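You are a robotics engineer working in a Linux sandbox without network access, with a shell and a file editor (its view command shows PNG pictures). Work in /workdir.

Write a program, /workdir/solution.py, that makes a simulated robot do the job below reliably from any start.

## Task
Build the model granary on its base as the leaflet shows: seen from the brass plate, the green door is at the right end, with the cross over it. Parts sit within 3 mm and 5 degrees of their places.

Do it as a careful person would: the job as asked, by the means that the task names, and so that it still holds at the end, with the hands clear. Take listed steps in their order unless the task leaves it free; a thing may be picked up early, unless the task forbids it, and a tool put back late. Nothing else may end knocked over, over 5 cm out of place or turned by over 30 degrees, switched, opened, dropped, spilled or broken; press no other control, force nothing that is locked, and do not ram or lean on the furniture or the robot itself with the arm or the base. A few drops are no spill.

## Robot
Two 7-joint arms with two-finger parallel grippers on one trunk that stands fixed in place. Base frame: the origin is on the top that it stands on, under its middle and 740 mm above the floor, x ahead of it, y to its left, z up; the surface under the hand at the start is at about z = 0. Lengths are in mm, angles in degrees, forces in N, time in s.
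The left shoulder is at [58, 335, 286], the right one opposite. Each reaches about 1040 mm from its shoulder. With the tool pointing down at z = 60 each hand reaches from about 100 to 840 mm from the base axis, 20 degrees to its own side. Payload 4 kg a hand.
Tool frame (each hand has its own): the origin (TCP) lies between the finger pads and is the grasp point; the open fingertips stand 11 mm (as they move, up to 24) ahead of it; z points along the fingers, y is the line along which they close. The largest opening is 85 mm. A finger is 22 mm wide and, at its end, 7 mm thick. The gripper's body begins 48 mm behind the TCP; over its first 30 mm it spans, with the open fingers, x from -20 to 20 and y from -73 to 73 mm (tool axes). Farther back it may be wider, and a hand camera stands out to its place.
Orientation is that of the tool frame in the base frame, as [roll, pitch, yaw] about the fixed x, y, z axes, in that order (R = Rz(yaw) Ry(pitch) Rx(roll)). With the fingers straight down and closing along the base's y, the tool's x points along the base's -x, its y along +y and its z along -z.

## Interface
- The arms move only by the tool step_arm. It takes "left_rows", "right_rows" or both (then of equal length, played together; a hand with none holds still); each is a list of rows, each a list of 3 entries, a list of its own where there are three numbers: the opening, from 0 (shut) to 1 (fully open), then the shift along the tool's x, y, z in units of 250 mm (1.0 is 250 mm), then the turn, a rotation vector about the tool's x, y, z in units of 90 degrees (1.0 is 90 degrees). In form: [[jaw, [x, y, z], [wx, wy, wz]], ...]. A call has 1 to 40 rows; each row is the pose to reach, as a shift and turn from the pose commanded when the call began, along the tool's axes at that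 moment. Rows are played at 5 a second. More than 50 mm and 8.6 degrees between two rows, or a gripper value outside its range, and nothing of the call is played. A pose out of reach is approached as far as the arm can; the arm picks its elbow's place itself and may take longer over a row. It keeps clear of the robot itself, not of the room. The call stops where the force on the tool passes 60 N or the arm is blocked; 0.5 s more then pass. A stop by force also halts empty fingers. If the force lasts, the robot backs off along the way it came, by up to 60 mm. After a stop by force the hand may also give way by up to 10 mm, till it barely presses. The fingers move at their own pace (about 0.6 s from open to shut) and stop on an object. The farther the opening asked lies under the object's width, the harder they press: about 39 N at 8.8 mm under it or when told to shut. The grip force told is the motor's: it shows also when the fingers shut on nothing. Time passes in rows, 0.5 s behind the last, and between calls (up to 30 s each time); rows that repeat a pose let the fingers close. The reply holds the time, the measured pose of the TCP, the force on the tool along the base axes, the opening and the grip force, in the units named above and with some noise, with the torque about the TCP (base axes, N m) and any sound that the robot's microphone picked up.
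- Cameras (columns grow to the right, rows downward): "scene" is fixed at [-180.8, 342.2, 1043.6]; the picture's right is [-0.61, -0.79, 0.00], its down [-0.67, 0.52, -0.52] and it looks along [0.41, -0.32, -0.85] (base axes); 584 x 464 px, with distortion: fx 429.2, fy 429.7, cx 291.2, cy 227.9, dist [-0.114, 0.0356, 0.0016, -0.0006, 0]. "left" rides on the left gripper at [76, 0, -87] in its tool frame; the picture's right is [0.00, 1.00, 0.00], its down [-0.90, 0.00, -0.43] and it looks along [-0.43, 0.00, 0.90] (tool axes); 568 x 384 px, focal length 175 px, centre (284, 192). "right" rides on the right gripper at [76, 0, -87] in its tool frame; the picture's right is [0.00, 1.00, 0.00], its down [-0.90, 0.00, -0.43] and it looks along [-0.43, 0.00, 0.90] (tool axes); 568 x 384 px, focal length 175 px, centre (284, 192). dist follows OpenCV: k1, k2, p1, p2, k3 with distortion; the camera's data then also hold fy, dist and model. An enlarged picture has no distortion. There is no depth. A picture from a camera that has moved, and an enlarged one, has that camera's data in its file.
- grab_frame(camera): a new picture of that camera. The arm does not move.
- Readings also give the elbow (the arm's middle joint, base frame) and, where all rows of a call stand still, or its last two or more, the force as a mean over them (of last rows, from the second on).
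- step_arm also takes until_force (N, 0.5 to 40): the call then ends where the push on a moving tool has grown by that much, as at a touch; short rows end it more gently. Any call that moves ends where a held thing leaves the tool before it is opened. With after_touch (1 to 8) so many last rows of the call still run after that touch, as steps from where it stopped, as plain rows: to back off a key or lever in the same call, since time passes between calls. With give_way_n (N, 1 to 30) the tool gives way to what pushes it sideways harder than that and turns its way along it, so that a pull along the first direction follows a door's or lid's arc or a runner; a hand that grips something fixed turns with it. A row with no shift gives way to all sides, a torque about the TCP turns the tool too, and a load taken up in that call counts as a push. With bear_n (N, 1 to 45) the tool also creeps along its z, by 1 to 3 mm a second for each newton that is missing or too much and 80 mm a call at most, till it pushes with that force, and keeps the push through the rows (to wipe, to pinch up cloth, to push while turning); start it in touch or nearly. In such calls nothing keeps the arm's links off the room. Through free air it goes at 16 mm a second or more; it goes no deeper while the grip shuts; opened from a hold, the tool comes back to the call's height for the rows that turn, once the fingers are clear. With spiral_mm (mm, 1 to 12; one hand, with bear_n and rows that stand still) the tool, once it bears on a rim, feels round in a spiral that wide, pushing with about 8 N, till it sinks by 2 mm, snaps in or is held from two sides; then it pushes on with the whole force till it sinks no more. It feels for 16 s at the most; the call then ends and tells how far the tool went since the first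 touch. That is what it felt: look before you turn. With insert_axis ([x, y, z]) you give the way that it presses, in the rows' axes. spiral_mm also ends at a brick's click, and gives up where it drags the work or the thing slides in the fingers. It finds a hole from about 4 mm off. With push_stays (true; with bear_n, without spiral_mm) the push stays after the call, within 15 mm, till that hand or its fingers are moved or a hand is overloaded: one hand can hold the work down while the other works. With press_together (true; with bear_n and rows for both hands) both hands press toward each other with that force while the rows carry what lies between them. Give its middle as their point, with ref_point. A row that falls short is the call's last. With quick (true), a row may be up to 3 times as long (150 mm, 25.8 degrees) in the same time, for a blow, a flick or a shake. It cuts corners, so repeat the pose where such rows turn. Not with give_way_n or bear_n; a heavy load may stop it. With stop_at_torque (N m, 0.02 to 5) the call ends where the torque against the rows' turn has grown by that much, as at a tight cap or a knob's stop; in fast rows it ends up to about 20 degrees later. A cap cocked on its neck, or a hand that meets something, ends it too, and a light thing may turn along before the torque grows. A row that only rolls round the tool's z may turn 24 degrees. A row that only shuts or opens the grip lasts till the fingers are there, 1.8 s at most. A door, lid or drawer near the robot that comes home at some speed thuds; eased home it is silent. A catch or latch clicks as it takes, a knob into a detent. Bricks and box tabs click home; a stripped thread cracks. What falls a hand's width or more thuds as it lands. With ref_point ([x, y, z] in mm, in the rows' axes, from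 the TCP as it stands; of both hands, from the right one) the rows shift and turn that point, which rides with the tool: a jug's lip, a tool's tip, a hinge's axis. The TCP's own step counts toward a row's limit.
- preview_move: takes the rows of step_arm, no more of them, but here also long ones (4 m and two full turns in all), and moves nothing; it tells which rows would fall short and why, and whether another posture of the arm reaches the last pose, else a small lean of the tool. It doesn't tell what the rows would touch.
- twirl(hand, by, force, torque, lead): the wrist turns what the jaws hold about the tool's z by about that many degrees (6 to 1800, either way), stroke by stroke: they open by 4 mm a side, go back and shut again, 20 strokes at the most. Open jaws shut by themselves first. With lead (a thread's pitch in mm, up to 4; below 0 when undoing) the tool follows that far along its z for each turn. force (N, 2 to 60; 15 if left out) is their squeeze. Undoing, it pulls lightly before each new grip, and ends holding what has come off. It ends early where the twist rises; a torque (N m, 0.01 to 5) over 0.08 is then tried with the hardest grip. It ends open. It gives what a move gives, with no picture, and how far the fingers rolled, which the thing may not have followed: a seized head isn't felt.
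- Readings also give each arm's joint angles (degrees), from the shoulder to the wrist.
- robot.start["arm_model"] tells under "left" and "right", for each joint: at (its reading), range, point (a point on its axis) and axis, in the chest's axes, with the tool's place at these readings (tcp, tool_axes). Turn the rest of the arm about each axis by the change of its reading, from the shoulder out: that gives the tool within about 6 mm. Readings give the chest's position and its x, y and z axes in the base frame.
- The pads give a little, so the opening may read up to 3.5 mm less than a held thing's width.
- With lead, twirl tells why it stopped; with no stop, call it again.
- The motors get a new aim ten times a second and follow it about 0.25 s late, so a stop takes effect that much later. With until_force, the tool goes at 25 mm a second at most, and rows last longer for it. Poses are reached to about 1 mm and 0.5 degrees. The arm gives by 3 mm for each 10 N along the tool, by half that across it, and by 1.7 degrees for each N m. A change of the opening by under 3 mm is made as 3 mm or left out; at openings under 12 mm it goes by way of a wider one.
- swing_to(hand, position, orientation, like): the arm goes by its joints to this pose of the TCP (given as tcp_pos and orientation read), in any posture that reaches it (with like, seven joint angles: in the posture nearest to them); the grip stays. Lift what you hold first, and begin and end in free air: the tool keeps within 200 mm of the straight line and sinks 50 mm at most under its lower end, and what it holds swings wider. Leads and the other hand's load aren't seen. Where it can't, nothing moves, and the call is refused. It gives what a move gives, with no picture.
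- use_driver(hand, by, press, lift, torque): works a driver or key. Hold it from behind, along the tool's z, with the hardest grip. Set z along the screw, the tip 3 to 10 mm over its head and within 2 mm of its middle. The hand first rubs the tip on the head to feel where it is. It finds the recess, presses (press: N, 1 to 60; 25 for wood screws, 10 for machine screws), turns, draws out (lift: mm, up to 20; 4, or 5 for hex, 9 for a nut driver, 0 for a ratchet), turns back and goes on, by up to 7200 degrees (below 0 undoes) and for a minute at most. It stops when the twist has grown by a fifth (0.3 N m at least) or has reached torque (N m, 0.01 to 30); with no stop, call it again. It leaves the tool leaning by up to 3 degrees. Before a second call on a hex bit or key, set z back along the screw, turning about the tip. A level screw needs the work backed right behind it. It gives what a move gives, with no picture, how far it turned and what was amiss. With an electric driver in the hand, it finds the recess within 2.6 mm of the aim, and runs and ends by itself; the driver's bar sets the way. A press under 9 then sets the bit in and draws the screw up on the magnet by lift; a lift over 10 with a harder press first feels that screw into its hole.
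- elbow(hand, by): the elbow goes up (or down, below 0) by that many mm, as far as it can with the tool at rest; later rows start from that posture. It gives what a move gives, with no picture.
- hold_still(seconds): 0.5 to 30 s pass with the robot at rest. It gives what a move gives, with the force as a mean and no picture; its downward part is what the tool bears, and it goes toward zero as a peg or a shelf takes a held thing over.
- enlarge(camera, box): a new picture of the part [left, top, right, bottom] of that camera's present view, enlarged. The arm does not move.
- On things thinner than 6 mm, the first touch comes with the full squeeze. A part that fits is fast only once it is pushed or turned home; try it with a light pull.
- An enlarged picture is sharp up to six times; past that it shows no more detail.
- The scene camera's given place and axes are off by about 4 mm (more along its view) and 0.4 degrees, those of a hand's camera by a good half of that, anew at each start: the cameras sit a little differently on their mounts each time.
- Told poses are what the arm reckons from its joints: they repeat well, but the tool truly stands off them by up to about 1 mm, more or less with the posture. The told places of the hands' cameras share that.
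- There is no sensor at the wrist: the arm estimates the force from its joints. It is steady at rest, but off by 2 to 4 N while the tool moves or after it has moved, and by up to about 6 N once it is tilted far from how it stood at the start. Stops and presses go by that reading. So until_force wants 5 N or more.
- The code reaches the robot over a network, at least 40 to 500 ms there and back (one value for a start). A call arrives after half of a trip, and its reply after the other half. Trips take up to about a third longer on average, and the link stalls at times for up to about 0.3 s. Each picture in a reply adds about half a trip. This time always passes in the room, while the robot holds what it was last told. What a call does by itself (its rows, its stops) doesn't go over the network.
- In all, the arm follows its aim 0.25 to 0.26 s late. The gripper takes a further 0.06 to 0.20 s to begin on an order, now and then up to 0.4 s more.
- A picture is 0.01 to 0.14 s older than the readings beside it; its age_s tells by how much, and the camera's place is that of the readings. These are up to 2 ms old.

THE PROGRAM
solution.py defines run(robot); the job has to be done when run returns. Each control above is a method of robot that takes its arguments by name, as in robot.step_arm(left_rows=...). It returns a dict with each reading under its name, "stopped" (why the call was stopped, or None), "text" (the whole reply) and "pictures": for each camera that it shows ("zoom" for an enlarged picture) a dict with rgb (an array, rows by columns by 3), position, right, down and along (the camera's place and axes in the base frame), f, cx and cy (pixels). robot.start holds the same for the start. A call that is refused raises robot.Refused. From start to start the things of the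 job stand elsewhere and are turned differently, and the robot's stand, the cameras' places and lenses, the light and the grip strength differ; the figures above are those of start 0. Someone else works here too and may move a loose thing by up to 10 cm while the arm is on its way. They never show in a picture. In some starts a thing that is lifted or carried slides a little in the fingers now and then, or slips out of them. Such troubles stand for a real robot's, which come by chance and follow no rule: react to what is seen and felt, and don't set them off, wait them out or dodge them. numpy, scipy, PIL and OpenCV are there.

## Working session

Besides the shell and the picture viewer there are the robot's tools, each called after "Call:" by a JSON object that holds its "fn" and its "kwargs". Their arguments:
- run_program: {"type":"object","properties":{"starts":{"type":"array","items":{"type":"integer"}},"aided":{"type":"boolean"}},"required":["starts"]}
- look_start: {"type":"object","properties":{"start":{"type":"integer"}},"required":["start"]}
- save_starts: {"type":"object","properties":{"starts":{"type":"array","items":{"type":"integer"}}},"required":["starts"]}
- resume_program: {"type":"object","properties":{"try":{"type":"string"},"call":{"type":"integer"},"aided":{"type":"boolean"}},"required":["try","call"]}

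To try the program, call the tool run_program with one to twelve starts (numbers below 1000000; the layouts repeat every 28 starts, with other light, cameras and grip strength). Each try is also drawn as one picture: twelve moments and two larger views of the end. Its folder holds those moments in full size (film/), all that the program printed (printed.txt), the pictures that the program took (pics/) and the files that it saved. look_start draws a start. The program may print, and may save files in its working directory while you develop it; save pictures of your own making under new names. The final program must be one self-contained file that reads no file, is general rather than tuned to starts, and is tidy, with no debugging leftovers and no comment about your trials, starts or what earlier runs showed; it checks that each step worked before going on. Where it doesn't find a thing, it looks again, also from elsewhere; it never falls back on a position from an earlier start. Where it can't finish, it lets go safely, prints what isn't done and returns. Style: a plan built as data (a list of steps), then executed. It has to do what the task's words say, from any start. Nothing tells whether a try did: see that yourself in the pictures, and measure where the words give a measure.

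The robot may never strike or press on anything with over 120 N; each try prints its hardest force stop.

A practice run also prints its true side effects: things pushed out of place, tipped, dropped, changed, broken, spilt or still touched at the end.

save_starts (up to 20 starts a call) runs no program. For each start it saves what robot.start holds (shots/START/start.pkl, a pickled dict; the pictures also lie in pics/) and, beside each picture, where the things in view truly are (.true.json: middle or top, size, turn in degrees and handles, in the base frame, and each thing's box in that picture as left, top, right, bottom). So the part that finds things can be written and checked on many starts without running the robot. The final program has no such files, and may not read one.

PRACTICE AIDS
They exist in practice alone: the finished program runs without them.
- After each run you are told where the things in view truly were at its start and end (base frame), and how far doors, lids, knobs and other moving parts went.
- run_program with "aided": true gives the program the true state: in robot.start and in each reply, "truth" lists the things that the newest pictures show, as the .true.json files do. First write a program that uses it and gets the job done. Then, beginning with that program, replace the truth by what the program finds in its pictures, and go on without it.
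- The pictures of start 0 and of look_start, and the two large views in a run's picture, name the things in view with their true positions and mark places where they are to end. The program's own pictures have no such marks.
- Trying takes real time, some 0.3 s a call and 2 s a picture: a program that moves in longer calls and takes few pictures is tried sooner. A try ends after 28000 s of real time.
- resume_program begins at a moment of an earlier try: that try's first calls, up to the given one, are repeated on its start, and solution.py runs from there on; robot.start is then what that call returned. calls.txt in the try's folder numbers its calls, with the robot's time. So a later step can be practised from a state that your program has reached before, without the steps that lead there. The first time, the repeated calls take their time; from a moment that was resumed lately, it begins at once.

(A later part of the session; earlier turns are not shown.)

View /workdir/v/a.png

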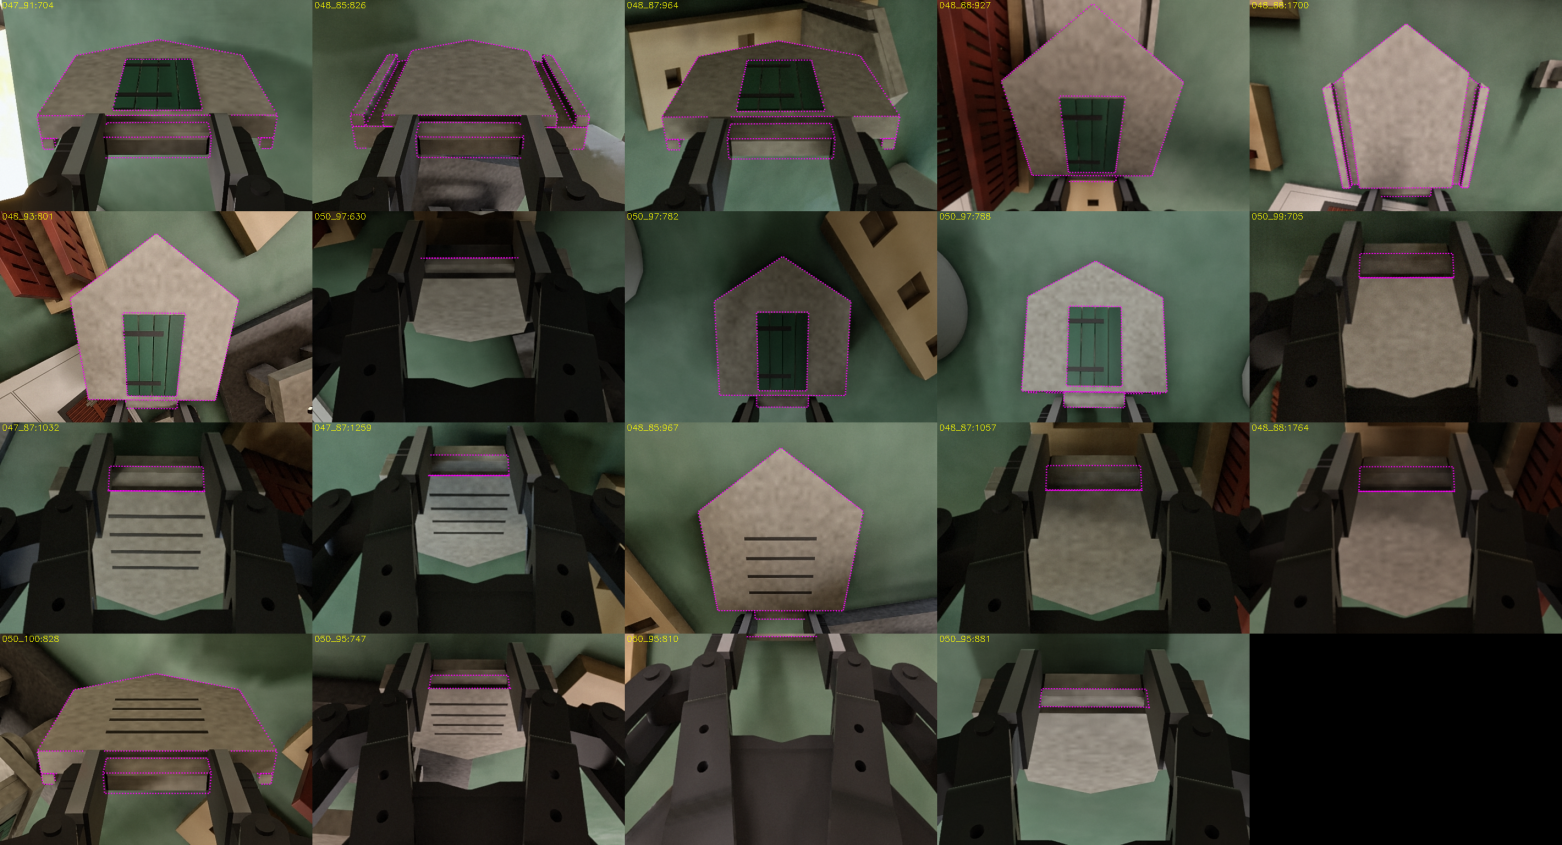

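```bash
cd /workdir && ls && ls bak src && wc -l src/*.py && mkdir -p /tmp/b50 && tar xzf bak/050.tgz -C /tmp/b50 && diff -ru /tmp/b50/src src
```

```text
bak
build.sh
core.py
dev.py
devlog.py
devtail.py
dg.py
e1.py
e10.py
e11.py
e12.py
e13.py
e14.py
e15.py
e16.py
e2.py
e20.py
e3.py
e4.py
e5.py
e6.py
e7.py
e8.py
e9.py
ed.py
emb.py
ev.py
fake.py
fin.py
fits.pkl
geo.py
inj.py
lay
lay2
lg.sh
lib0.py
m1.py
m2.py
m3.py
m4.py
m5.py
map.py
mc.py
mc2.py
mk.sh
mklay.py
mont.py
mountL0.pkl
mountR0.pkl
pics
reg.py
res.py
rf.py
rs.py
runs
rw.py
sf.py
shots
sim.py
solution.py
src
start0
states
t1.py
t10.py
t100.py
t101.py
t102.py
t103.py
t104.py
t11.py
t12.py
t13.py
t14.py
t15.py
t16.py
t2.py
t20.py
t21.py
t3.py
t30.py
t31.py
t32.py
t33.py
t34.py
t35.py
t36.py
t37.py
t38.py
t39.py
t4.py
t40.py
t41.py
t42.py
t43.py
t44.py
t5.py
t50.py
t51.py
t52.py
t53.py
t54.py
t55.py
t56.py
t57.py
t6.py
t60.py
t61.py
t62.py
t63.py
t64.py
t65.py
t66.py
t7.py
t70.py
t71.py
t72.py
t73.py
t74.py
t75.py
t76.py
t77.py
t78.py
t79.py
t8.py
t80.py
t81.py
t82.py
t83.py
t84.py
t85.py
t86.py
t87.py
t88.py
t89.py
t9.py
t90.py
t91.py
t92.py
t93.py
t94.py
t95.py
t96.py
t97.py
t98.py
t99.py
th.py
ts.py
v
bak:
017.tgz
019.tgz
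022.tgz
023.tgz
027.tgz
035.tgz
036.tgz
041.tgz
046.tgz
048.tgz
049.tgz
050.tgz
final_049.py
src_1347.tgz

src:
a_geom.py
b_grip.py
c_parts.py
d_fit.py
e_table.py
f_arm.py
g_find.py
h_cell.py
i_plan.py
j_steps.py
k_build.py
l_run.py
   234 src/a_geom.py
    31 src/b_grip.py
   154 src/c_parts.py
   224 src/d_fit.py
    48 src/e_table.py
   241 src/f_arm.py
   256 src/g_find.py
   375 src/h_cell.py
   330 src/i_plan.py
    37 src/j_steps.py
   335 src/k_build.py
   205 src/l_run.py
  2470 total
diff -ru /tmp/b50/src/f_arm.py src/f_arm.py
--- /tmp/b50/src/f_arm.py	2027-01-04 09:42:20.000000000 +0000
+++ src/f_arm.py	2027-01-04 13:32:40.585931053 +0000
@@ -76,6 +76,20 @@
                 self.load = None
                 raise Lost(part, "slipped out of the fingers")
 
+    def pinch(self):
+        """The middle of where the pads touch the held part, as a pose in the tool's frame."""
+        points, tip = carry(self.held, self.load.shape.skin(3.0)), fingertip(self.width)
+        touching = (np.abs(np.abs(points - (tip - 18.75) * UP) - [0.0, self.width / 2, 0.0]) < [11.5, 2.5, 19.25]).all(1)
+        return shift(*points[touching].mean(0)) if touching.any() else PADS
+
+    def swung(self, angle):
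+        """The held part's pose after a swing round the pinch."""
+        return self.pose @ self.pinch() @ turn(y=angle) @ inverse(self.pinch()) @ self.held
+
+    def overhung(self):
+        """Whether a part is held so far off its middle that its weight may swing it."""
+        return bool(self.load) and np.hypot(*carry(inverse(self.pinch()) @ self.held, self.load.shape.centre)[::2]) > 43.0
+
     def move(self, goal, step=40.0, **options):
         return self.follow(between(self.aim, goal, step), **options)
 
diff -ru /tmp/b50/src/k_build.py src/k_build.py
--- /tmp/b50/src/k_build.py	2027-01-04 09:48:41.000000000 +0000
+++ src/k_build.py	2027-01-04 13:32:26.574529425 +0000
@@ -20,11 +20,6 @@
     return nudge(start, offset(start, end) * [1, 1, 0, 0, 0, 1])
 
 
-def swung(arm, angle):
-    """The held part's pose after a swing round the pads."""
-    return arm.pose @ PADS @ turn(y=angle) @ inverse(PADS) @ arm.held
-
-
 class Hands:
     """Measures, takes, passes and sets down parts, each time by sight and then by feel."""
 
@@ -50,7 +45,7 @@
         """Measure a thing that is to be taken.  Slats and tiles are easily mistaken for ends, so a wall goes by its rack if it can."""
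         steps = (-12, -6, 6, 12) if thing.kind in (WALL, ROOF) and ends_free else ()
         guesses = [thing.pose @ shift(x) for x in steps]
-        guesses += [swung(arm, angle) for arm in self.cell.arms if arm.load is thing for angle in range(-70, 71, 10)]
+        guesses += [arm.swung(angle) for arm in self.cell.arms if arm.load is thing for angle in range(-120, 121, 10)]
         if thing.kind is WALL and thing.carrier:
             self.measure_loose(thing.carrier, views)
             self.measure(thing, views, (1.2, 1.2, 1.5, 0, 0, 0.5), (1, 1, 1.5, 0, 0, 1))
@@ -61,10 +56,12 @@
             thing.pose = thing.kind.settled(thing.pose)
 
     def sight_whole(self, arm, touched):
-        """Fit the held part in one picture: it may well have slid down, but it seldom swings round the pads."""
+        """Fit the held part in one picture: it may well have slid down, but it seldom swings round the pads unless it is overhung."""
         shape, pose, pads = arm.load.shape, arm.pose @ arm.held, arm.pose @ PADS
         slide = np.r_[unit(UP - arm.pose[2, 1] * arm.pose[:3, 1]), 0.0, 0.0, 0.0]
-        view = arm.photograph(np.vstack([surroundings(Body(shape, pose), 6.0) - drop * slide[:3] for drop in (0.0, 8.0)]))
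+        swings, odds = (range(-130, 131, 13), 0.1) if arm.overhung() else (range(-26, 27, 13), 0.2)
+        likely = [pose, nudge(pose, -8.0 * slide), *(map(arm.swung, swings) if arm.overhung() else ())]
+        view = arm.photograph(np.vstack([surroundings(Body(shape, one), 6.0) for one in likely]))
         view.screens = view.screens[:2]
 
         def slid_down(drop):
@@ -73,12 +70,14 @@
             return fit(Body(shape, nudge(pose, -drop * slide)), [view], [], wide, fine)
 
         def swung_by(angle, wide=(4, 0.7, 5, 1, 8, 1)):
-            start = swung(arm, angle)
+            start = arm.swung(angle)
             return fit(Body(shape, start), [view], [], *(freedom(slack, pads, (pads - start)[:3, 3]) for slack in (wide, (2, 0.5, 2, 1, 3, 1))))
 
+        def best_swing():
+            return max(map(swung_by, swings), key=lambda one: one.support)
+
         found = slid_down(0)
-        guesses = [(0.06, slid_down, 10), (0.1, slid_down, 20), (0.15, swung_by, 0, (1.5, 1, 1.5, 3.5, 2, 3.5))]
-        for lead, guess, *amounts in guesses + [(0.2, swung_by, angle) for angle in (0, 13, -13, 26, -26)]:
+        for lead, guess, *amounts in (0.06, slid_down, 10), (0.1, slid_down, 20), (0.15, swung_by, 0, (1.5, 1, 1.5, 3.5, 2, 3.5)), (odds, best_swing):
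             if found.support + lead < 0.95:
                 other = guess(*amounts)
                 if other.support > found.support + (lead if found.support >= PLAIN_SIGHT else lead / 2):
@@ -108,7 +107,7 @@
         tipped = fitted(pose, (0.7, 0.7, 0, 0, 12, 0), (0.7, 0.5, 0.2, 0.2, 6, 0.5))
         lead = 0.005 if touched or abs((inverse(pose) @ pads)[0, 3]) > 10.0 else 0.06
         found = tipped if tipped.support > slid_down.support + lead else slid_down
-        starts = [found.pose] + [swung(arm, angle) for angle in (12, -12, 24, -24, 36, -36) if found.support < 0.7]
+        starts = [found.pose] + [arm.swung(angle) for angle in (12, -12, 24, -24, 36, -36) if found.support < 0.7]
         both = max((fitted(start, (0.7, 0.7, 4, 0, 6, 0)) for start in starts), key=lambda one: one.support)
         return both if both.support > found.support + 0.04 else found, views[0]
 
```

```bash
cd /workdir && cat src/f_arm.py src/b_grip.py src/c_parts.py
```

```text
# ---------------------------------------------------------------- one arm

UPPER_ARM, FOREARM, FULL_REACH = 421.0, 314.5, 728.0


def between(start, end, step, angle=7.0):
    """Poses along the straight way from one pose to another, at most a step and an angle apart; the last is included."""
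    move = offset(start, end)
    count = int(max(1, np.ceil(np.linalg.norm(move[:3]) / step), np.ceil(np.linalg.norm(move[3:]) / angle)))
    return [nudge(start, move * k / count) for k in range(1, count + 1)]


class Arm:
    """Moves one hand, and takes its pictures."""

    def __init__(self, robot, name):
        self.robot, self.name = robot, name
        model = robot.start["arm_model"][name]
        self.shoulder = np.array([*model["point"][0][:2], model["point"][1][2]]) + robot.start["chest position"]
        self.side = np.sign(self.shoulder[1])
        self.column = Shape([loft(*(circle(98, z, *self.shoulder[:2], 12) for z in (0, 335)))])
        self.mount = np.eye(4)
        self.tint = self.load = self.held = self.grasp = None
        self.shunned, self.waits = [], False
        self.read(robot.start)
        self.aim, self.jaw = self.pose, min(self.width, OPENING)
        self.lens = inverse(self.pose) @ View(robot.start["pictures"][name]).told

    def read(self, reply):
        self.pose = shift(*reply[self.name + "_tcp_pos"])
        self.pose[:3, :3] = Rotation.from_euler("xyz", reply[self.name + "_orientation"], degrees=True).as_matrix()
        self.width = reply[self.name + "_gripper_width"]
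        self.squeeze = reply[self.name + "_finger_force"]
        self.force = np.array(reply[self.name + "_ft_force"])
        self.joints = np.array(reply[self.name + "_joint angles"])
        self.elbow = np.array(reply[self.name + "_elbow"])

    def rows(self, poses):
        rows, spin = [], np.zeros(3)
        for pose in poses:
            move = offset(np.eye(4), inverse(self.aim) @ pose)
            spin = min((move[3:] + 360.0 * k * unit(move[3:]) for k in (0, -1, 1)), key=lambda s: np.linalg.norm(s - spin))
            rows.append([self.jaw / OPENING, (move[:3] / 250).tolist(), (spin / 90).tolist()])
        return {self.name + "_rows": rows}

    def can_follow(self, poses):
        """Whether the robot's own preview finds the poses in reach and clear of itself."""
        try:
            reply = self.robot.preview_move(**self.rows(poses))
        except self.robot.Refused:
            return False
        return not any("short" in key for key in reply)

    def follow(self, poses, **options):
        """Play the poses as rows; returns why the arm stopped early, if it did."""
        poses = [pose for leg in itertools.pairwise([self.aim, *poses]) for pose in between(*leg, 49.0, 8.4)]
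        while poses:
            count = next((k for k, pose in enumerate(poses[:40]) if apart(self.aim, pose)[1] > 120.0), 40)
            part, poses = poses[:count], poses[count:]
            reply = self.robot.step_arm(**self.rows(part), **options)
            self.read(reply)
            distance, angle = apart(self.pose, part[-1])
            stopped = reply["stopped"] or ("fell short" if distance > 4.0 + 0.02 * apart(self.aim, self.pose)[0] or angle > 2.0 else None)
            self.aim = self.pose if stopped or distance > 4.0 or options.get("bear_n") else part[-1]
            self.watch_load(stopped)
            if stopped:
                return stopped
        return None

    def watch_load(self, stopped):
        """Keep up with where the held part is, and notice if it has gone."""
        if self.load:
            part = self.load
            part.pose = self.pose @ self.held
            if self.width < self.grasp.width - 4.5 or "left the tool" in (stopped or ""):
                self.load = None
                raise Lost(part, "slipped out of the fingers")

    def pinch(self):
        """The middle of where the pads touch the held part, as a pose in the tool's frame."""
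        points, tip = carry(self.held, self.load.shape.skin(3.0)), fingertip(self.width)
        touching = (np.abs(np.abs(points - (tip - 18.75) * UP) - [0.0, self.width / 2, 0.0]) < [11.5, 2.5, 19.25]).all(1)
        return shift(*points[touching].mean(0)) if touching.any() else PADS

    def swung(self, angle):
        """The held part's pose after a swing round the pinch."""
        return self.pose @ self.pinch() @ turn(y=angle) @ inverse(self.pinch()) @ self.held

    def overhung(self):
        """Whether a part is held so far off its middle that its weight may swing it."""
        return bool(self.load) and np.hypot(*carry(inverse(self.pinch()) @ self.held, self.load.shape.centre)[::2]) > 43.0

    def move(self, goal, step=40.0, **options):
        return self.follow(between(self.aim, goal, step), **options)

    def home_in(self, goal, step=8.0):
        """Move to a pose, and take up what the readings then show to be left."""
        for _ in range(5):
            self.move(goal, step)
            error = offset(self.pose, goal)
            if np.abs(error[:2] @ self.level_axes()).max() < 0.55 and np.abs(error[3:]).max() < 0.45:
                return
            self.aim = self.pose

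    def level_axes(self):
        """The line of closing and the one across it, on the table's plane."""
        return turn(z=bearing(self.pose[:, 1]))[:2, :2]

    def set_jaw(self, width):
        self.jaw = float(np.clip(width, 0.0, OPENING))
        self.follow([self.aim])

    def untwist(self):
        """Bring the elbow back over the line from shoulder to wrist; the tool ends where it began."""
        like = self.joints.copy()
        like[0], like[2] = -self.side * bearing(carry(self.aim, -WRIST * UP) - self.shoulder), 0.0
        angles = Rotation.from_matrix(self.aim[:3, :3]).as_euler("xyz", degrees=True)
        try:
            reply = self.robot.swing_to(hand=self.name, position=self.aim[:3, 3].tolist(), orientation=angles.tolist(), like=like.tolist())
        except self.robot.Refused:
            return
        self.read(reply)
        self.aim = self.pose if reply["stopped"] else self.aim
        self.watch_load(reply["stopped"])

    def polar(self, pose):
        """A pose about the shoulder: radius, azimuth, height, the tool's lean (two) and its spin from mid range."""
        reach = pose[:2, 3] - self.shoulder[:2]
        local = turn(z=-bearing(reach)) @ pose
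        axis = np.cross(-UP, local[:3, 2])
        lean = unit(axis) * np.degrees(np.arctan2(np.linalg.norm(axis), -local[2, 2]))
        spin = bearing((turn(*-lean) @ local)[:3, 0])
        return np.array([np.linalg.norm(reach), bearing(reach), pose[2, 3], lean[0], lean[1], spin])

    def cartesian(self, polar):
        radius, azimuth, height, lean_x, lean_y, spin = polar
        foot = shift(*self.shoulder[:2]) @ turn(z=azimuth) @ shift(radius, 0.0, height)
        return foot @ turn(lean_x, lean_y) @ turn(z=spin + 180.0) @ DOWN

    def wound(self, pose, spin):
        """A pose in polar form, its spin counted the way round that comes nearest to a spin of the wrist."""
        polar = self.polar(pose)
        polar[5] = spin + wrap(polar[5] - spin)
        return polar

    def polar_now(self):
        return self.wound(self.aim, -self.side * (self.joints[6] + self.joints[4] * np.cos(np.radians(self.joints[5]))))

    def arc(self, start, end, rate=1.0):
        """Poses from one polar pose to another, so many to a row's length; the last is included."""
        change, lean = end - start, np.radians(max(17.0, *(np.linalg.norm(polar[3:5]) for polar in (start, end))))
        length = np.linalg.norm([change[0], np.radians(change[1]) * max(start[0], end[0]), change[2]])
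        angle = np.linalg.norm(change[3:5]) + abs(change[5] + change[1]) + lean * abs(change[1])
        count = int(np.ceil(rate * max(length / 42.0, angle / 7.5)))
        return [self.cartesian(start + change * k / count) for k in range(1, count + 1)]

    def raised(self, polar, height):
        """The polar pose at another height, drawn in as far as the arm's reach asks."""
        polar = np.array([polar[0], polar[1], height, *polar[3:]])
        while polar[0] > 400.0 and np.linalg.norm(carry(self.cartesian(polar), -WRIST * UP) - self.shoulder) > FULL_REACH - 3.0:
            polar[0] -= 5.0
        return polar

    def swivelled(self, poses, swivel):
        """For tool poses and swivels of the elbow: the wrist's three angles, its distance from the shoulder, and the elbow's place."""
        poses, swivel = np.asarray(poses)[:, None], np.radians(swivel)[:, None]
        tool = poses[..., :3, 2]
        reach = poses[..., :3, 3] - WRIST * tool - self.shoulder
        span = np.linalg.norm(reach, axis=-1, keepdims=True)
        ahead = reach / span
        side = unit(np.cross(UP, ahead))
        out = np.minimum((span ** 2 + UPPER_ARM ** 2 - FOREARM ** 2) / (2 * span), UPPER_ARM - 0.1)
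        elbow = out * ahead + np.sqrt(UPPER_ARM ** 2 - out ** 2) * (np.cos(swivel) * np.cross(ahead, side) + np.sin(swivel) * side)
        fore = unit(reach - elbow)
        hinge, wrist = unit(np.cross(elbow, fore)), unit(np.cross(fore, tool))
        roll, bend = np.arccos(np.clip([(hinge * wrist).sum(-1), (fore * tool).sum(-1)], -1, 1))
        spin = np.arctan2((wrist * poses[..., :3, 0]).sum(-1), -(wrist * poses[..., :3, 1]).sum(-1))
        return *np.degrees([roll, bend, spin]), span[..., 0], self.shoulder + elbow

    def postures(self, poses):
        """For tool poses: how awkward the best posture is (0 is easy, infinite is none), its elbow's place and its wrist's spin."""
        swivel = np.arange(-60.0, 61.0, 10.0)
        roll, bend, spin, span, elbow = self.swivelled(poses, swivel)
        cost = (swivel / 68.75) ** 2 + (roll / 120.0) ** 2
        for excess in ((20.0 - bend) / 15.0, (bend - 100.0) / 12.0, (abs(spin) - 135.0) / 25.0, (span - 700.0) / 28.0, (275.0 - span) / 23.0):
            cost += np.maximum(excess, 0.0) ** 2
        cost[(roll > 160.0) | (bend > 113.0) | (abs(spin) > 168.0) | (span < 252.0) | (span > FULL_REACH)] = np.inf
        best = np.arange(len(cost)), cost.argmin(1)
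        return cost[best], elbow[best], spin[best]

    def at_ease(self, pose):
        """Whether the wrist is well bent and far from the end of its turn, so that the elbow has no cause to swing out."""
        _, bend, spin, _, _ = self.swivelled([pose], [0.0])
        return bend.item() > 30.0 and abs(spin.item()) < 120.0

    def strain(self, poses, hovers):
        """How awkward it is to work at tool poses, coming from others."""
        strain = np.maximum(self.postures(poses)[0], self.postures(hovers)[0])
        strain += (np.maximum(-self.side * poses[:, 1, 3] - 40.0, 0.0) / 110.0) ** 2
        for shunned in self.shunned:
            near = np.linalg.norm(poses[:, :2, 3] - shunned[:2, 3], axis=1) < 70.0
            strain += near * np.where(np.einsum("kij,ij->k", poses[:, :3, :3], shunned[:3, :3]) > 2.9, 30.0, 6.0)
        return strain

    def links(self, pose, elbow):
        """The arm from the table to the wrist."""
        pieces = [self.column.corners, strut(self.shoulder, elbow, 120), strut(elbow, carry(pose, -WRIST * UP), 110)]
        return Body(Shape(pieces), np.eye(4))

    def hand(self, pose, width):
        """The gripper at a pose, with what it holds."""
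        bodies = [Body(shape, pose) for shape in gripper(width)]
        return bodies + ([Body(self.load.shape, pose @ self.held)] if self.load else [])

    def bodies(self):
        """The whole arm as it stands."""
        return [self.links(self.pose, self.elbow)] + [Body(shape, self.pose) for shape in (*gripper(self.width), CAMERA_CASE)]

    def view_from(self, pose):
        """A blank view with the tool at a pose, to tell what it would show."""
        axes = dict(zip(("right", "down", "along", "position"), (pose @ self.lens)[:3].T))
        blank = dict(axes, rgb=np.zeros((384, 568, 3), np.uint8), f=175.3, cx=284.0, cy=192.0)
        return View(blank, self.mount, self.hand(pose, self.width))

    def enlarge(self, box_):
        reply = self.robot.enlarge(camera=self.name, box=[float(side) for side in box_])
        view = View(reply["pictures"]["zoom"], self.mount)
        self.pose = view.told @ inverse(self.lens)
        view.screens = self.hand(self.pose, self.width)
        view.tint = self.tint
        return view

    def photograph(self, points, margin=0.0):
        """A picture enlarged as far as it can be with the points, and a margin of pixels, in it."""
        whole = self.view_from(self.pose)
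        pixels = np.clip(whole.project(points), 0, whole.size)
        half = whole.size / 2 * np.clip(((np.ptp(pixels, axis=0) + 2 * margin) / whole.size).max(), 1 / 6, 1.0)
        middle = np.clip((pixels.min(0) + pixels.max(0)) / 2, half, whole.size - half)
        return self.enlarge([*(middle - half), *(middle + half)])


# ---------------------------------------------------------------- the gripper

OPENING = 85.0
WRIST = 309.5
PADS = shift(z=14.0)
_grippers = {}


def fingertip(width):
    """How far the fingertips stand ahead of the TCP at an opening."""
    return 24.2 - 57.15 + np.sqrt(57.15 ** 2 - (width / 2 - 5.3) ** 2)


def gripper(width):
    """The hand's shape at an opening, as (fingers, everything behind them)."""
    width = round(2 * width) / 2
    if width not in _grippers:
        y, z = width / 2, fingertip(width)
        finger = [box(22, (y, y + 7.5), (z - 37.5, z)), box(16, (y + 7.5, y + 14.5), (z - 40, z - 7))]
        linkage = slab((-19.5, 19.5), [(y + 1, z - 39), (y + 17, z - 38), (y + 34, z - 47), (73, -70), (70, -96), (8, -80)])
        hand = [linkage, mirrored(linkage, 1), box(40, 84, (-95, -47)),
                loft(circle(80, -85, sides=10), circle(80, -230, sides=10)),
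                loft(circle(80, -230, sides=10), circle(110, -300, sides=10), circle(100, -360, sides=10)),
                box((-57, -30), 34, (-123, -81)), box((35, 80), 96, (-176, -135))]
        _grippers[width] = Shape(finger + [mirrored(piece, 1) for piece in finger]), Shape(hand)
    return _grippers[width]


CAMERA_CASE = Shape([box((38, 98), 28, (-125, -80))])


# ---------------------------------------------------------------- the kit

# Fingers that close along one of a thing's axes, their tips so deep past a point of it and so far to the side.
Grip = namedtuple("Grip", "point axis width depths cost asides", defaults=[0.0, (0, -4, 4, -7.5, 7.5)])
Grasp = namedtuple("Grasp", "tool width cost")
CLOSING = {"x": turn(z=-90), "y": turn(z=0), "z": turn(x=90), "x+y": turn(z=-45), "x-y": turn(z=45), "tiles": turn(x=59.3)}
GAP = 13.0


class Kind:
    """A sort of thing: its shape and paint, how many turns about z look alike, where fingers can take it,
    how else it may rest, at what angles it may lean, what it carries at the start, and any flips that leave it as it was."""

    def __init__(self, name, shape, paint, turns, grips=(), rests=(), leans=(), cargo=(), flips=()):
        self.name, self.shape, self.paint, self.turns, self.grips, self.cargo = name, shape, paint, turns, grips, cargo
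        self.small = shape.radius < 50.0
        self.regrasp = 8.0 if turns > 2 else 20.0 if self.small else 1000.0
        self.symmetries = np.array([turn(z=360.0 * k / turns) @ flip for flip in (np.eye(4), *flips) for k in range(turns)])
        attitudes = (np.eye(4), *rests, *(turn(y=angle) for angle in leans))
        self.attitudes = [shift(z=-carry(attitude, shape.corners)[:, 2].min()) @ attitude for attitude in attitudes]
        self.rests = self.attitudes[:1 + len(rests)]

    def levelled(self, pose):
        """A pose tipped about its middle into the nearest way of resting."""
        middle = carry(pose, self.shape.centre)
        up = max((pose[:3, :3] @ (rest @ symmetry)[2, :3] for rest in self.rests for symmetry in self.symmetries), key=UP.dot)
        tip = unit(np.cross(up, UP)) * np.degrees(np.arccos(min(up[2], 1.0)))
        return shift(*middle) @ turn(*tip) @ shift(*-middle) @ pose

    def fallen(self, pose):
        """The nearest pose of rest on the table."""
        return shift(z=-lowest(Body(self.shape, self.levelled(pose)))) @ self.levelled(pose)

    def settled(self, pose):
        """The pose at rest on the table, or else on some level top, if a pose is very nearly that."""
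        for choice, slack in ((self.fallen(pose), 4.0), (self.levelled(pose), 1.5)):
            if apart(choice, pose)[1] < 11.5 and np.abs(carry(choice - pose, self.shape.corners)).max() < slack:
                return choice
        return pose

    def loaded_skin(self, spacing):
        return np.vstack([self.shape.skin(spacing)] + [carry(place, part.shape.skin(spacing)) for part, place in self.cargo])

    def grasps(self):
        """Tool poses in the thing's frame: each grip, from either side, tilted about the line of closing."""
        skin, found = self.loaded_skin(1.5 if self.small else 3.0), []
        for grip in self.grips:
            sides = (0, 180) if self.turns == 1 or grip.axis in ("z", "tiles") else (0,)
            for side, tilt, depth, aside in itertools.product(sides, range(-170, 181, 10), grip.depths, grip.asides):
                tips = shift(*grip.point) @ CLOSING[grip.axis] @ DOWN @ turn(z=side) @ turn(y=tilt) @ shift(aside, 0.0, depth)
                x, y, z = carry(inverse(tips), skin).T
                width = 2 * np.abs(y[(np.abs(x) < 12.5) & (z < 1.5) & (z > -39.0) & (np.abs(y) < grip.width / 2 + GAP)]).max()
                if width < grip.width + 2.0:
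                    tool = tips @ shift(z=-fingertip(width))
                    hand = [Body(gripper(width)[1], tool)] + [Body(shape, tool) for shape in (*gripper(width + GAP), CAMERA_CASE)]
                    if clearance(skin, hand, 1.5) >= 1.5:
                        found.append(Grasp(tool, width, grip.cost + (aside / 6) ** 2 + 0.7 * grip.depths.index(depth)))
        return found


def gable_shape(panels):
    slope = 28.0 / 47.0
    inner = [(-34.5, 0), (34.5, 0), (34.5, 94 - 34.5 * slope), (0, 94), (-34.5, 94 - 34.5 * slope)]
    rib = box((-8, -2.7), (41.75, 47), (0, 66.5))
    pieces = [slab((-2.7, 8), [(-47, 0), (47, 0), (47, 66), (0, 94), (-47, 66)]), slab((-8, -2.7), inner),
              rib, mirrored(rib, 1), box(9.4, 40, (-10, 0))]
    marks = [(np.array([[8.3, y, z] for y, z in ((left, low), (right, low), (right, high), (left, high))]), np.eye(3)[0])
             for left, right, low, high in panels]
    return Shape(pieces, marks)


def finial_shape(*top):
    return Shape([loft(oblong(5, 9, 0), box(8, 12, (1.5, 10.1))), box(16.1, 16.1, (10.1, 18.2)), *top])


SOCKETS = [(x, y) for x in (-78.0, 0.0, 78.0) for y in (-29.1, 29.1)]
ENDS = (103.8, -103.8)
RIM = 7.55
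ROOF_SLOPE = slab((-121.4, 121.4), [(0, 40.25), (60.2, 4.65), (58.1, 0), (0, 34.6)])
BALL = loft(*(circle(8.2 * np.cos(a), 50.2 + 4.1 * np.sin(a), sides=12) for a in np.radians(range(-75, 76, 30))))

BASE = Kind("base", Shape([box(270, 140, (0, 22)), box(70, (-70.5, -70), (4, 19))],
                          [(oblong(15, 15, 22, x, y), UP) for x, y in SOCKETS]), "grey", 1)
PILLAR = Kind("pillar", Shape([box(13.5, 13.5, (0, 10.6)), loft(oblong(23.1, 23.1, 10.6), oblong(17.3, 17.3, 56)),
                               loft(circle(5.9, 56, sides=12), circle(5.9, 74, sides=12), circle(2.9, 77, sides=12))]),
              "grey", 4, [Grip((0, 0, 44), "x", 20.0, (14, 7)), Grip((0, 0, 24), "x", 22.0, (7,), 4.0, (0,))],
              [turn(y=93.65)], (72, 50, 115))
CAPSTONE = Kind("capstone", Shape([loft(circle(41.5, 0), circle(41.9, RIM), circle(7.3, 10.5))],
                                  [(circle(7.3, 10.55, sides=12), UP), (circle(7.3, -0.05, sides=12), -UP)]),
                "grey", 24, [Grip((0, 0, 4.4), "x", 41.5, (3.2, 2.2, 1.2), 0.0, (0, -4, 4, -7, 7, -9, 9))], [turn(y=180)])
FLOOR = Kind("floor", Shape([box(232, 100, (0, 12)), box(47, 25, (12, 36.5))],
                            [(circle(8.2, 12, x, y, 12), UP) for x, y in SOCKETS] + [(oblong(10.4, 41, 12, x), UP) for x in ENDS]),
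             "grey", 2, [Grip((0, 0, 24), "y", 25.0, (9, 5)), Grip((0, 0, 24), "x", 47.0, (9, 5), 0.4), Grip((0, 40, 6), "z", 12.0, (8,), 9.0, (0,))])
GABLE_GRIPS = [Grip((0, 0, 72), "x", 16.0, (14,)), Grip((0, 0, -6), "y", 40.0, (4, 2, -0.5), 2.0, (0, -4, 4, -7, 7, -9, 9)),
               *(Grip((0, y, z), "x", 16.0, (12,), cost, (0,)) for y in (-22, 22) for z, cost in ((62, 0.6), (30, 2.0)))]
DOOR_GABLE = Kind("door gable", gable_shape([(-18, 18, 3.5, 59)]), "grey", 1, GABLE_GRIPS, [turn(y=90), turn(y=-90)])
PLAIN_GABLE = Kind("plain gable", gable_shape([]), "grey", 1, GABLE_GRIPS, [turn(y=90), turn(y=-90)])
# The short edges at a wall's ends, repeated to count as much as the long ones.
WALL_ENDS = [(np.array([[x, -2.5, z], [x, 2.5, z]]), UP if z else -UP) for x in (-99.8, 99.8) for z in (0, 66)] * 7
WALL = Kind("wall", Shape([box(199.6, 5.92, (0, 66))], WALL_ENDS), "red", 2,
            [*(Grip((x, 0, 55.5), "y", 6.1, (14, 6), abs(x) / 7, (0,)) for x in (0, 15, -15, 35, -35, 70, -70, 88, -88)),
             *(Grip((x, 0, 33), "z", 66.0, (2, 1), 1.0, (0, -4, 4)) for x in (0, 45, 85))], [turn(x=90)], flips=[shift(z=66) @ turn(x=180)])
ROOF = Kind("roof", Shape([ROOF_SLOPE, mirrored(ROOF_SLOPE, 1), box(186.5, 13.8, (35, 51.2))]
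                          + [box((x - 10.4, x + 10.4), 20.85, (35, 57.25)) for x in ENDS],
                          [(oblong(8.95, 12.9, 57.25, x), UP) for x in ENDS]), "red", 2,
            [Grip((0, 0, 45), "y", 13.8, (5, 3)), *(Grip((x, 49.0, 8.35), "tiles", 5.1, (12, 6), 9.0 + abs(x) / 20, (0,)) for x in (0, 60, -60))], [turn(x=133.4)])
CROSS = Kind("cross", finial_shape(box(7.9, 7.9, (18.2, 60)), box(7.9, 34, (40.1, 47))), "grey", 2,
             [Grip((0, 0, 44), "x", 7.9, (14, 4)), Grip((0, 0, 43.5), "y", 34.0, (9, 3), 0.4), Grip((0, 0, 14), "y", 16.1, (5, 2), 2.0)],
             [turn(y=95)], (72, 50))
PINNACLE = Kind("pinnacle", finial_shape(loft(box(14.1, 14.1, (18.2, 27.2)), oblong(4.8, 4.8, 47)), BALL), "grey", 2,
                [*(Grip((0, 0, 18), axis, 16.1, (5, 2)) for axis in "xy"), *(Grip((0, 0, 15), axis, 22.8, (5,), 4.0, (0, -4, 4)) for axis in ("x+y", "x-y"))],
                [turn(y=97), turn(y=97) @ turn(z=90)], (72, 50))
GABLE_RACK = Kind("gable rack", Shape([box(210, 70, (0, 16.6))], [(oblong(9, 13, 16.6, x), UP) for x in (-82, 82)]), "wood", 2,
                  [Grip((x, 0, 10), "y", 70.0, (6, 2)) for x in (92, 75)], cargo=[(PLAIN_GABLE, turn(z=yaw) @ shift(28, 0, 16.6)) for yaw in (0, 180)])
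WALL_RACK = Kind("wall rack", Shape([box(221.3, 70.6, (0, 16.4))]), "wood", 2,
                 [Grip((x, 20, 60.7), "y", 6.1, (14, 6), (x / 30) ** 2, (0,)) for x in (-70, -35, 0, 35, 70)], cargo=[(WALL, shift(0, y, 5.1)) for y in (-20, 20)])
TRAY = Kind("tray", Shape([box(149.5, 93, (0, 16.4))]), "wood", 2)
LEAFLET = Kind("leaflet", Shape([slab((-211, 211), [(-96, 0), (95, 0), (95, 4), (60, 262), (55, 264.5), (-96, 3)])]), "grey", 2, rests=[turn(z=180)])
MAST = Shape([loft(circle(96, 0, sides=12), circle(96, 100, sides=12)), box((-110, 84), 70, (98, 125)),
              loft(circle(46, 125, sides=8), circle(46, 700, -60, sides=8))])


Panel = namedtuple("Panel", "name inner outer normal area hue")


def lattice(xs, ys, zs):
    return np.array(list(itertools.product(xs, ys, zs)), float)


BRASS_PLATE = Panel("brass plate", lattice(range(-28, 29, 8), [-70.6], (9, 11.5, 14)), lattice((-70, -60, -50, 50, 60, 70), [-70.6], (9, 11.5, 14)),
                    np.array([0.0, -1.0, 0.0]), 1050.0, np.array([1.0, 0.0, -1.0]))
GREEN_DOOR = Panel("green door", lattice([8.4], (-10, -4, 4, 10), range(12, 53, 8)), lattice([8.4], (-38, -30, 30, 38), range(12, 53, 8)),
                   np.array([1.0, 0.0, 0.0]), 2000.0, np.array([-1.0, 1.0, 0.0]))


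class Thing:
    """One thing, where it was last seen.  A built part has a place on the base; an unwanted one is to be set aside."""

    def __init__(self, kind, pose):
        self.kind, self.pose = kind, pose
        self.place = self.carrier = None
        self.lost = self.unwanted = self.shifted = False
        self.refusals = self.doubts = 0

    @property
    def shape(self):
        return self.kind.shape

    @property
    def body(self):
        return Body(self.shape, self.pose)
```

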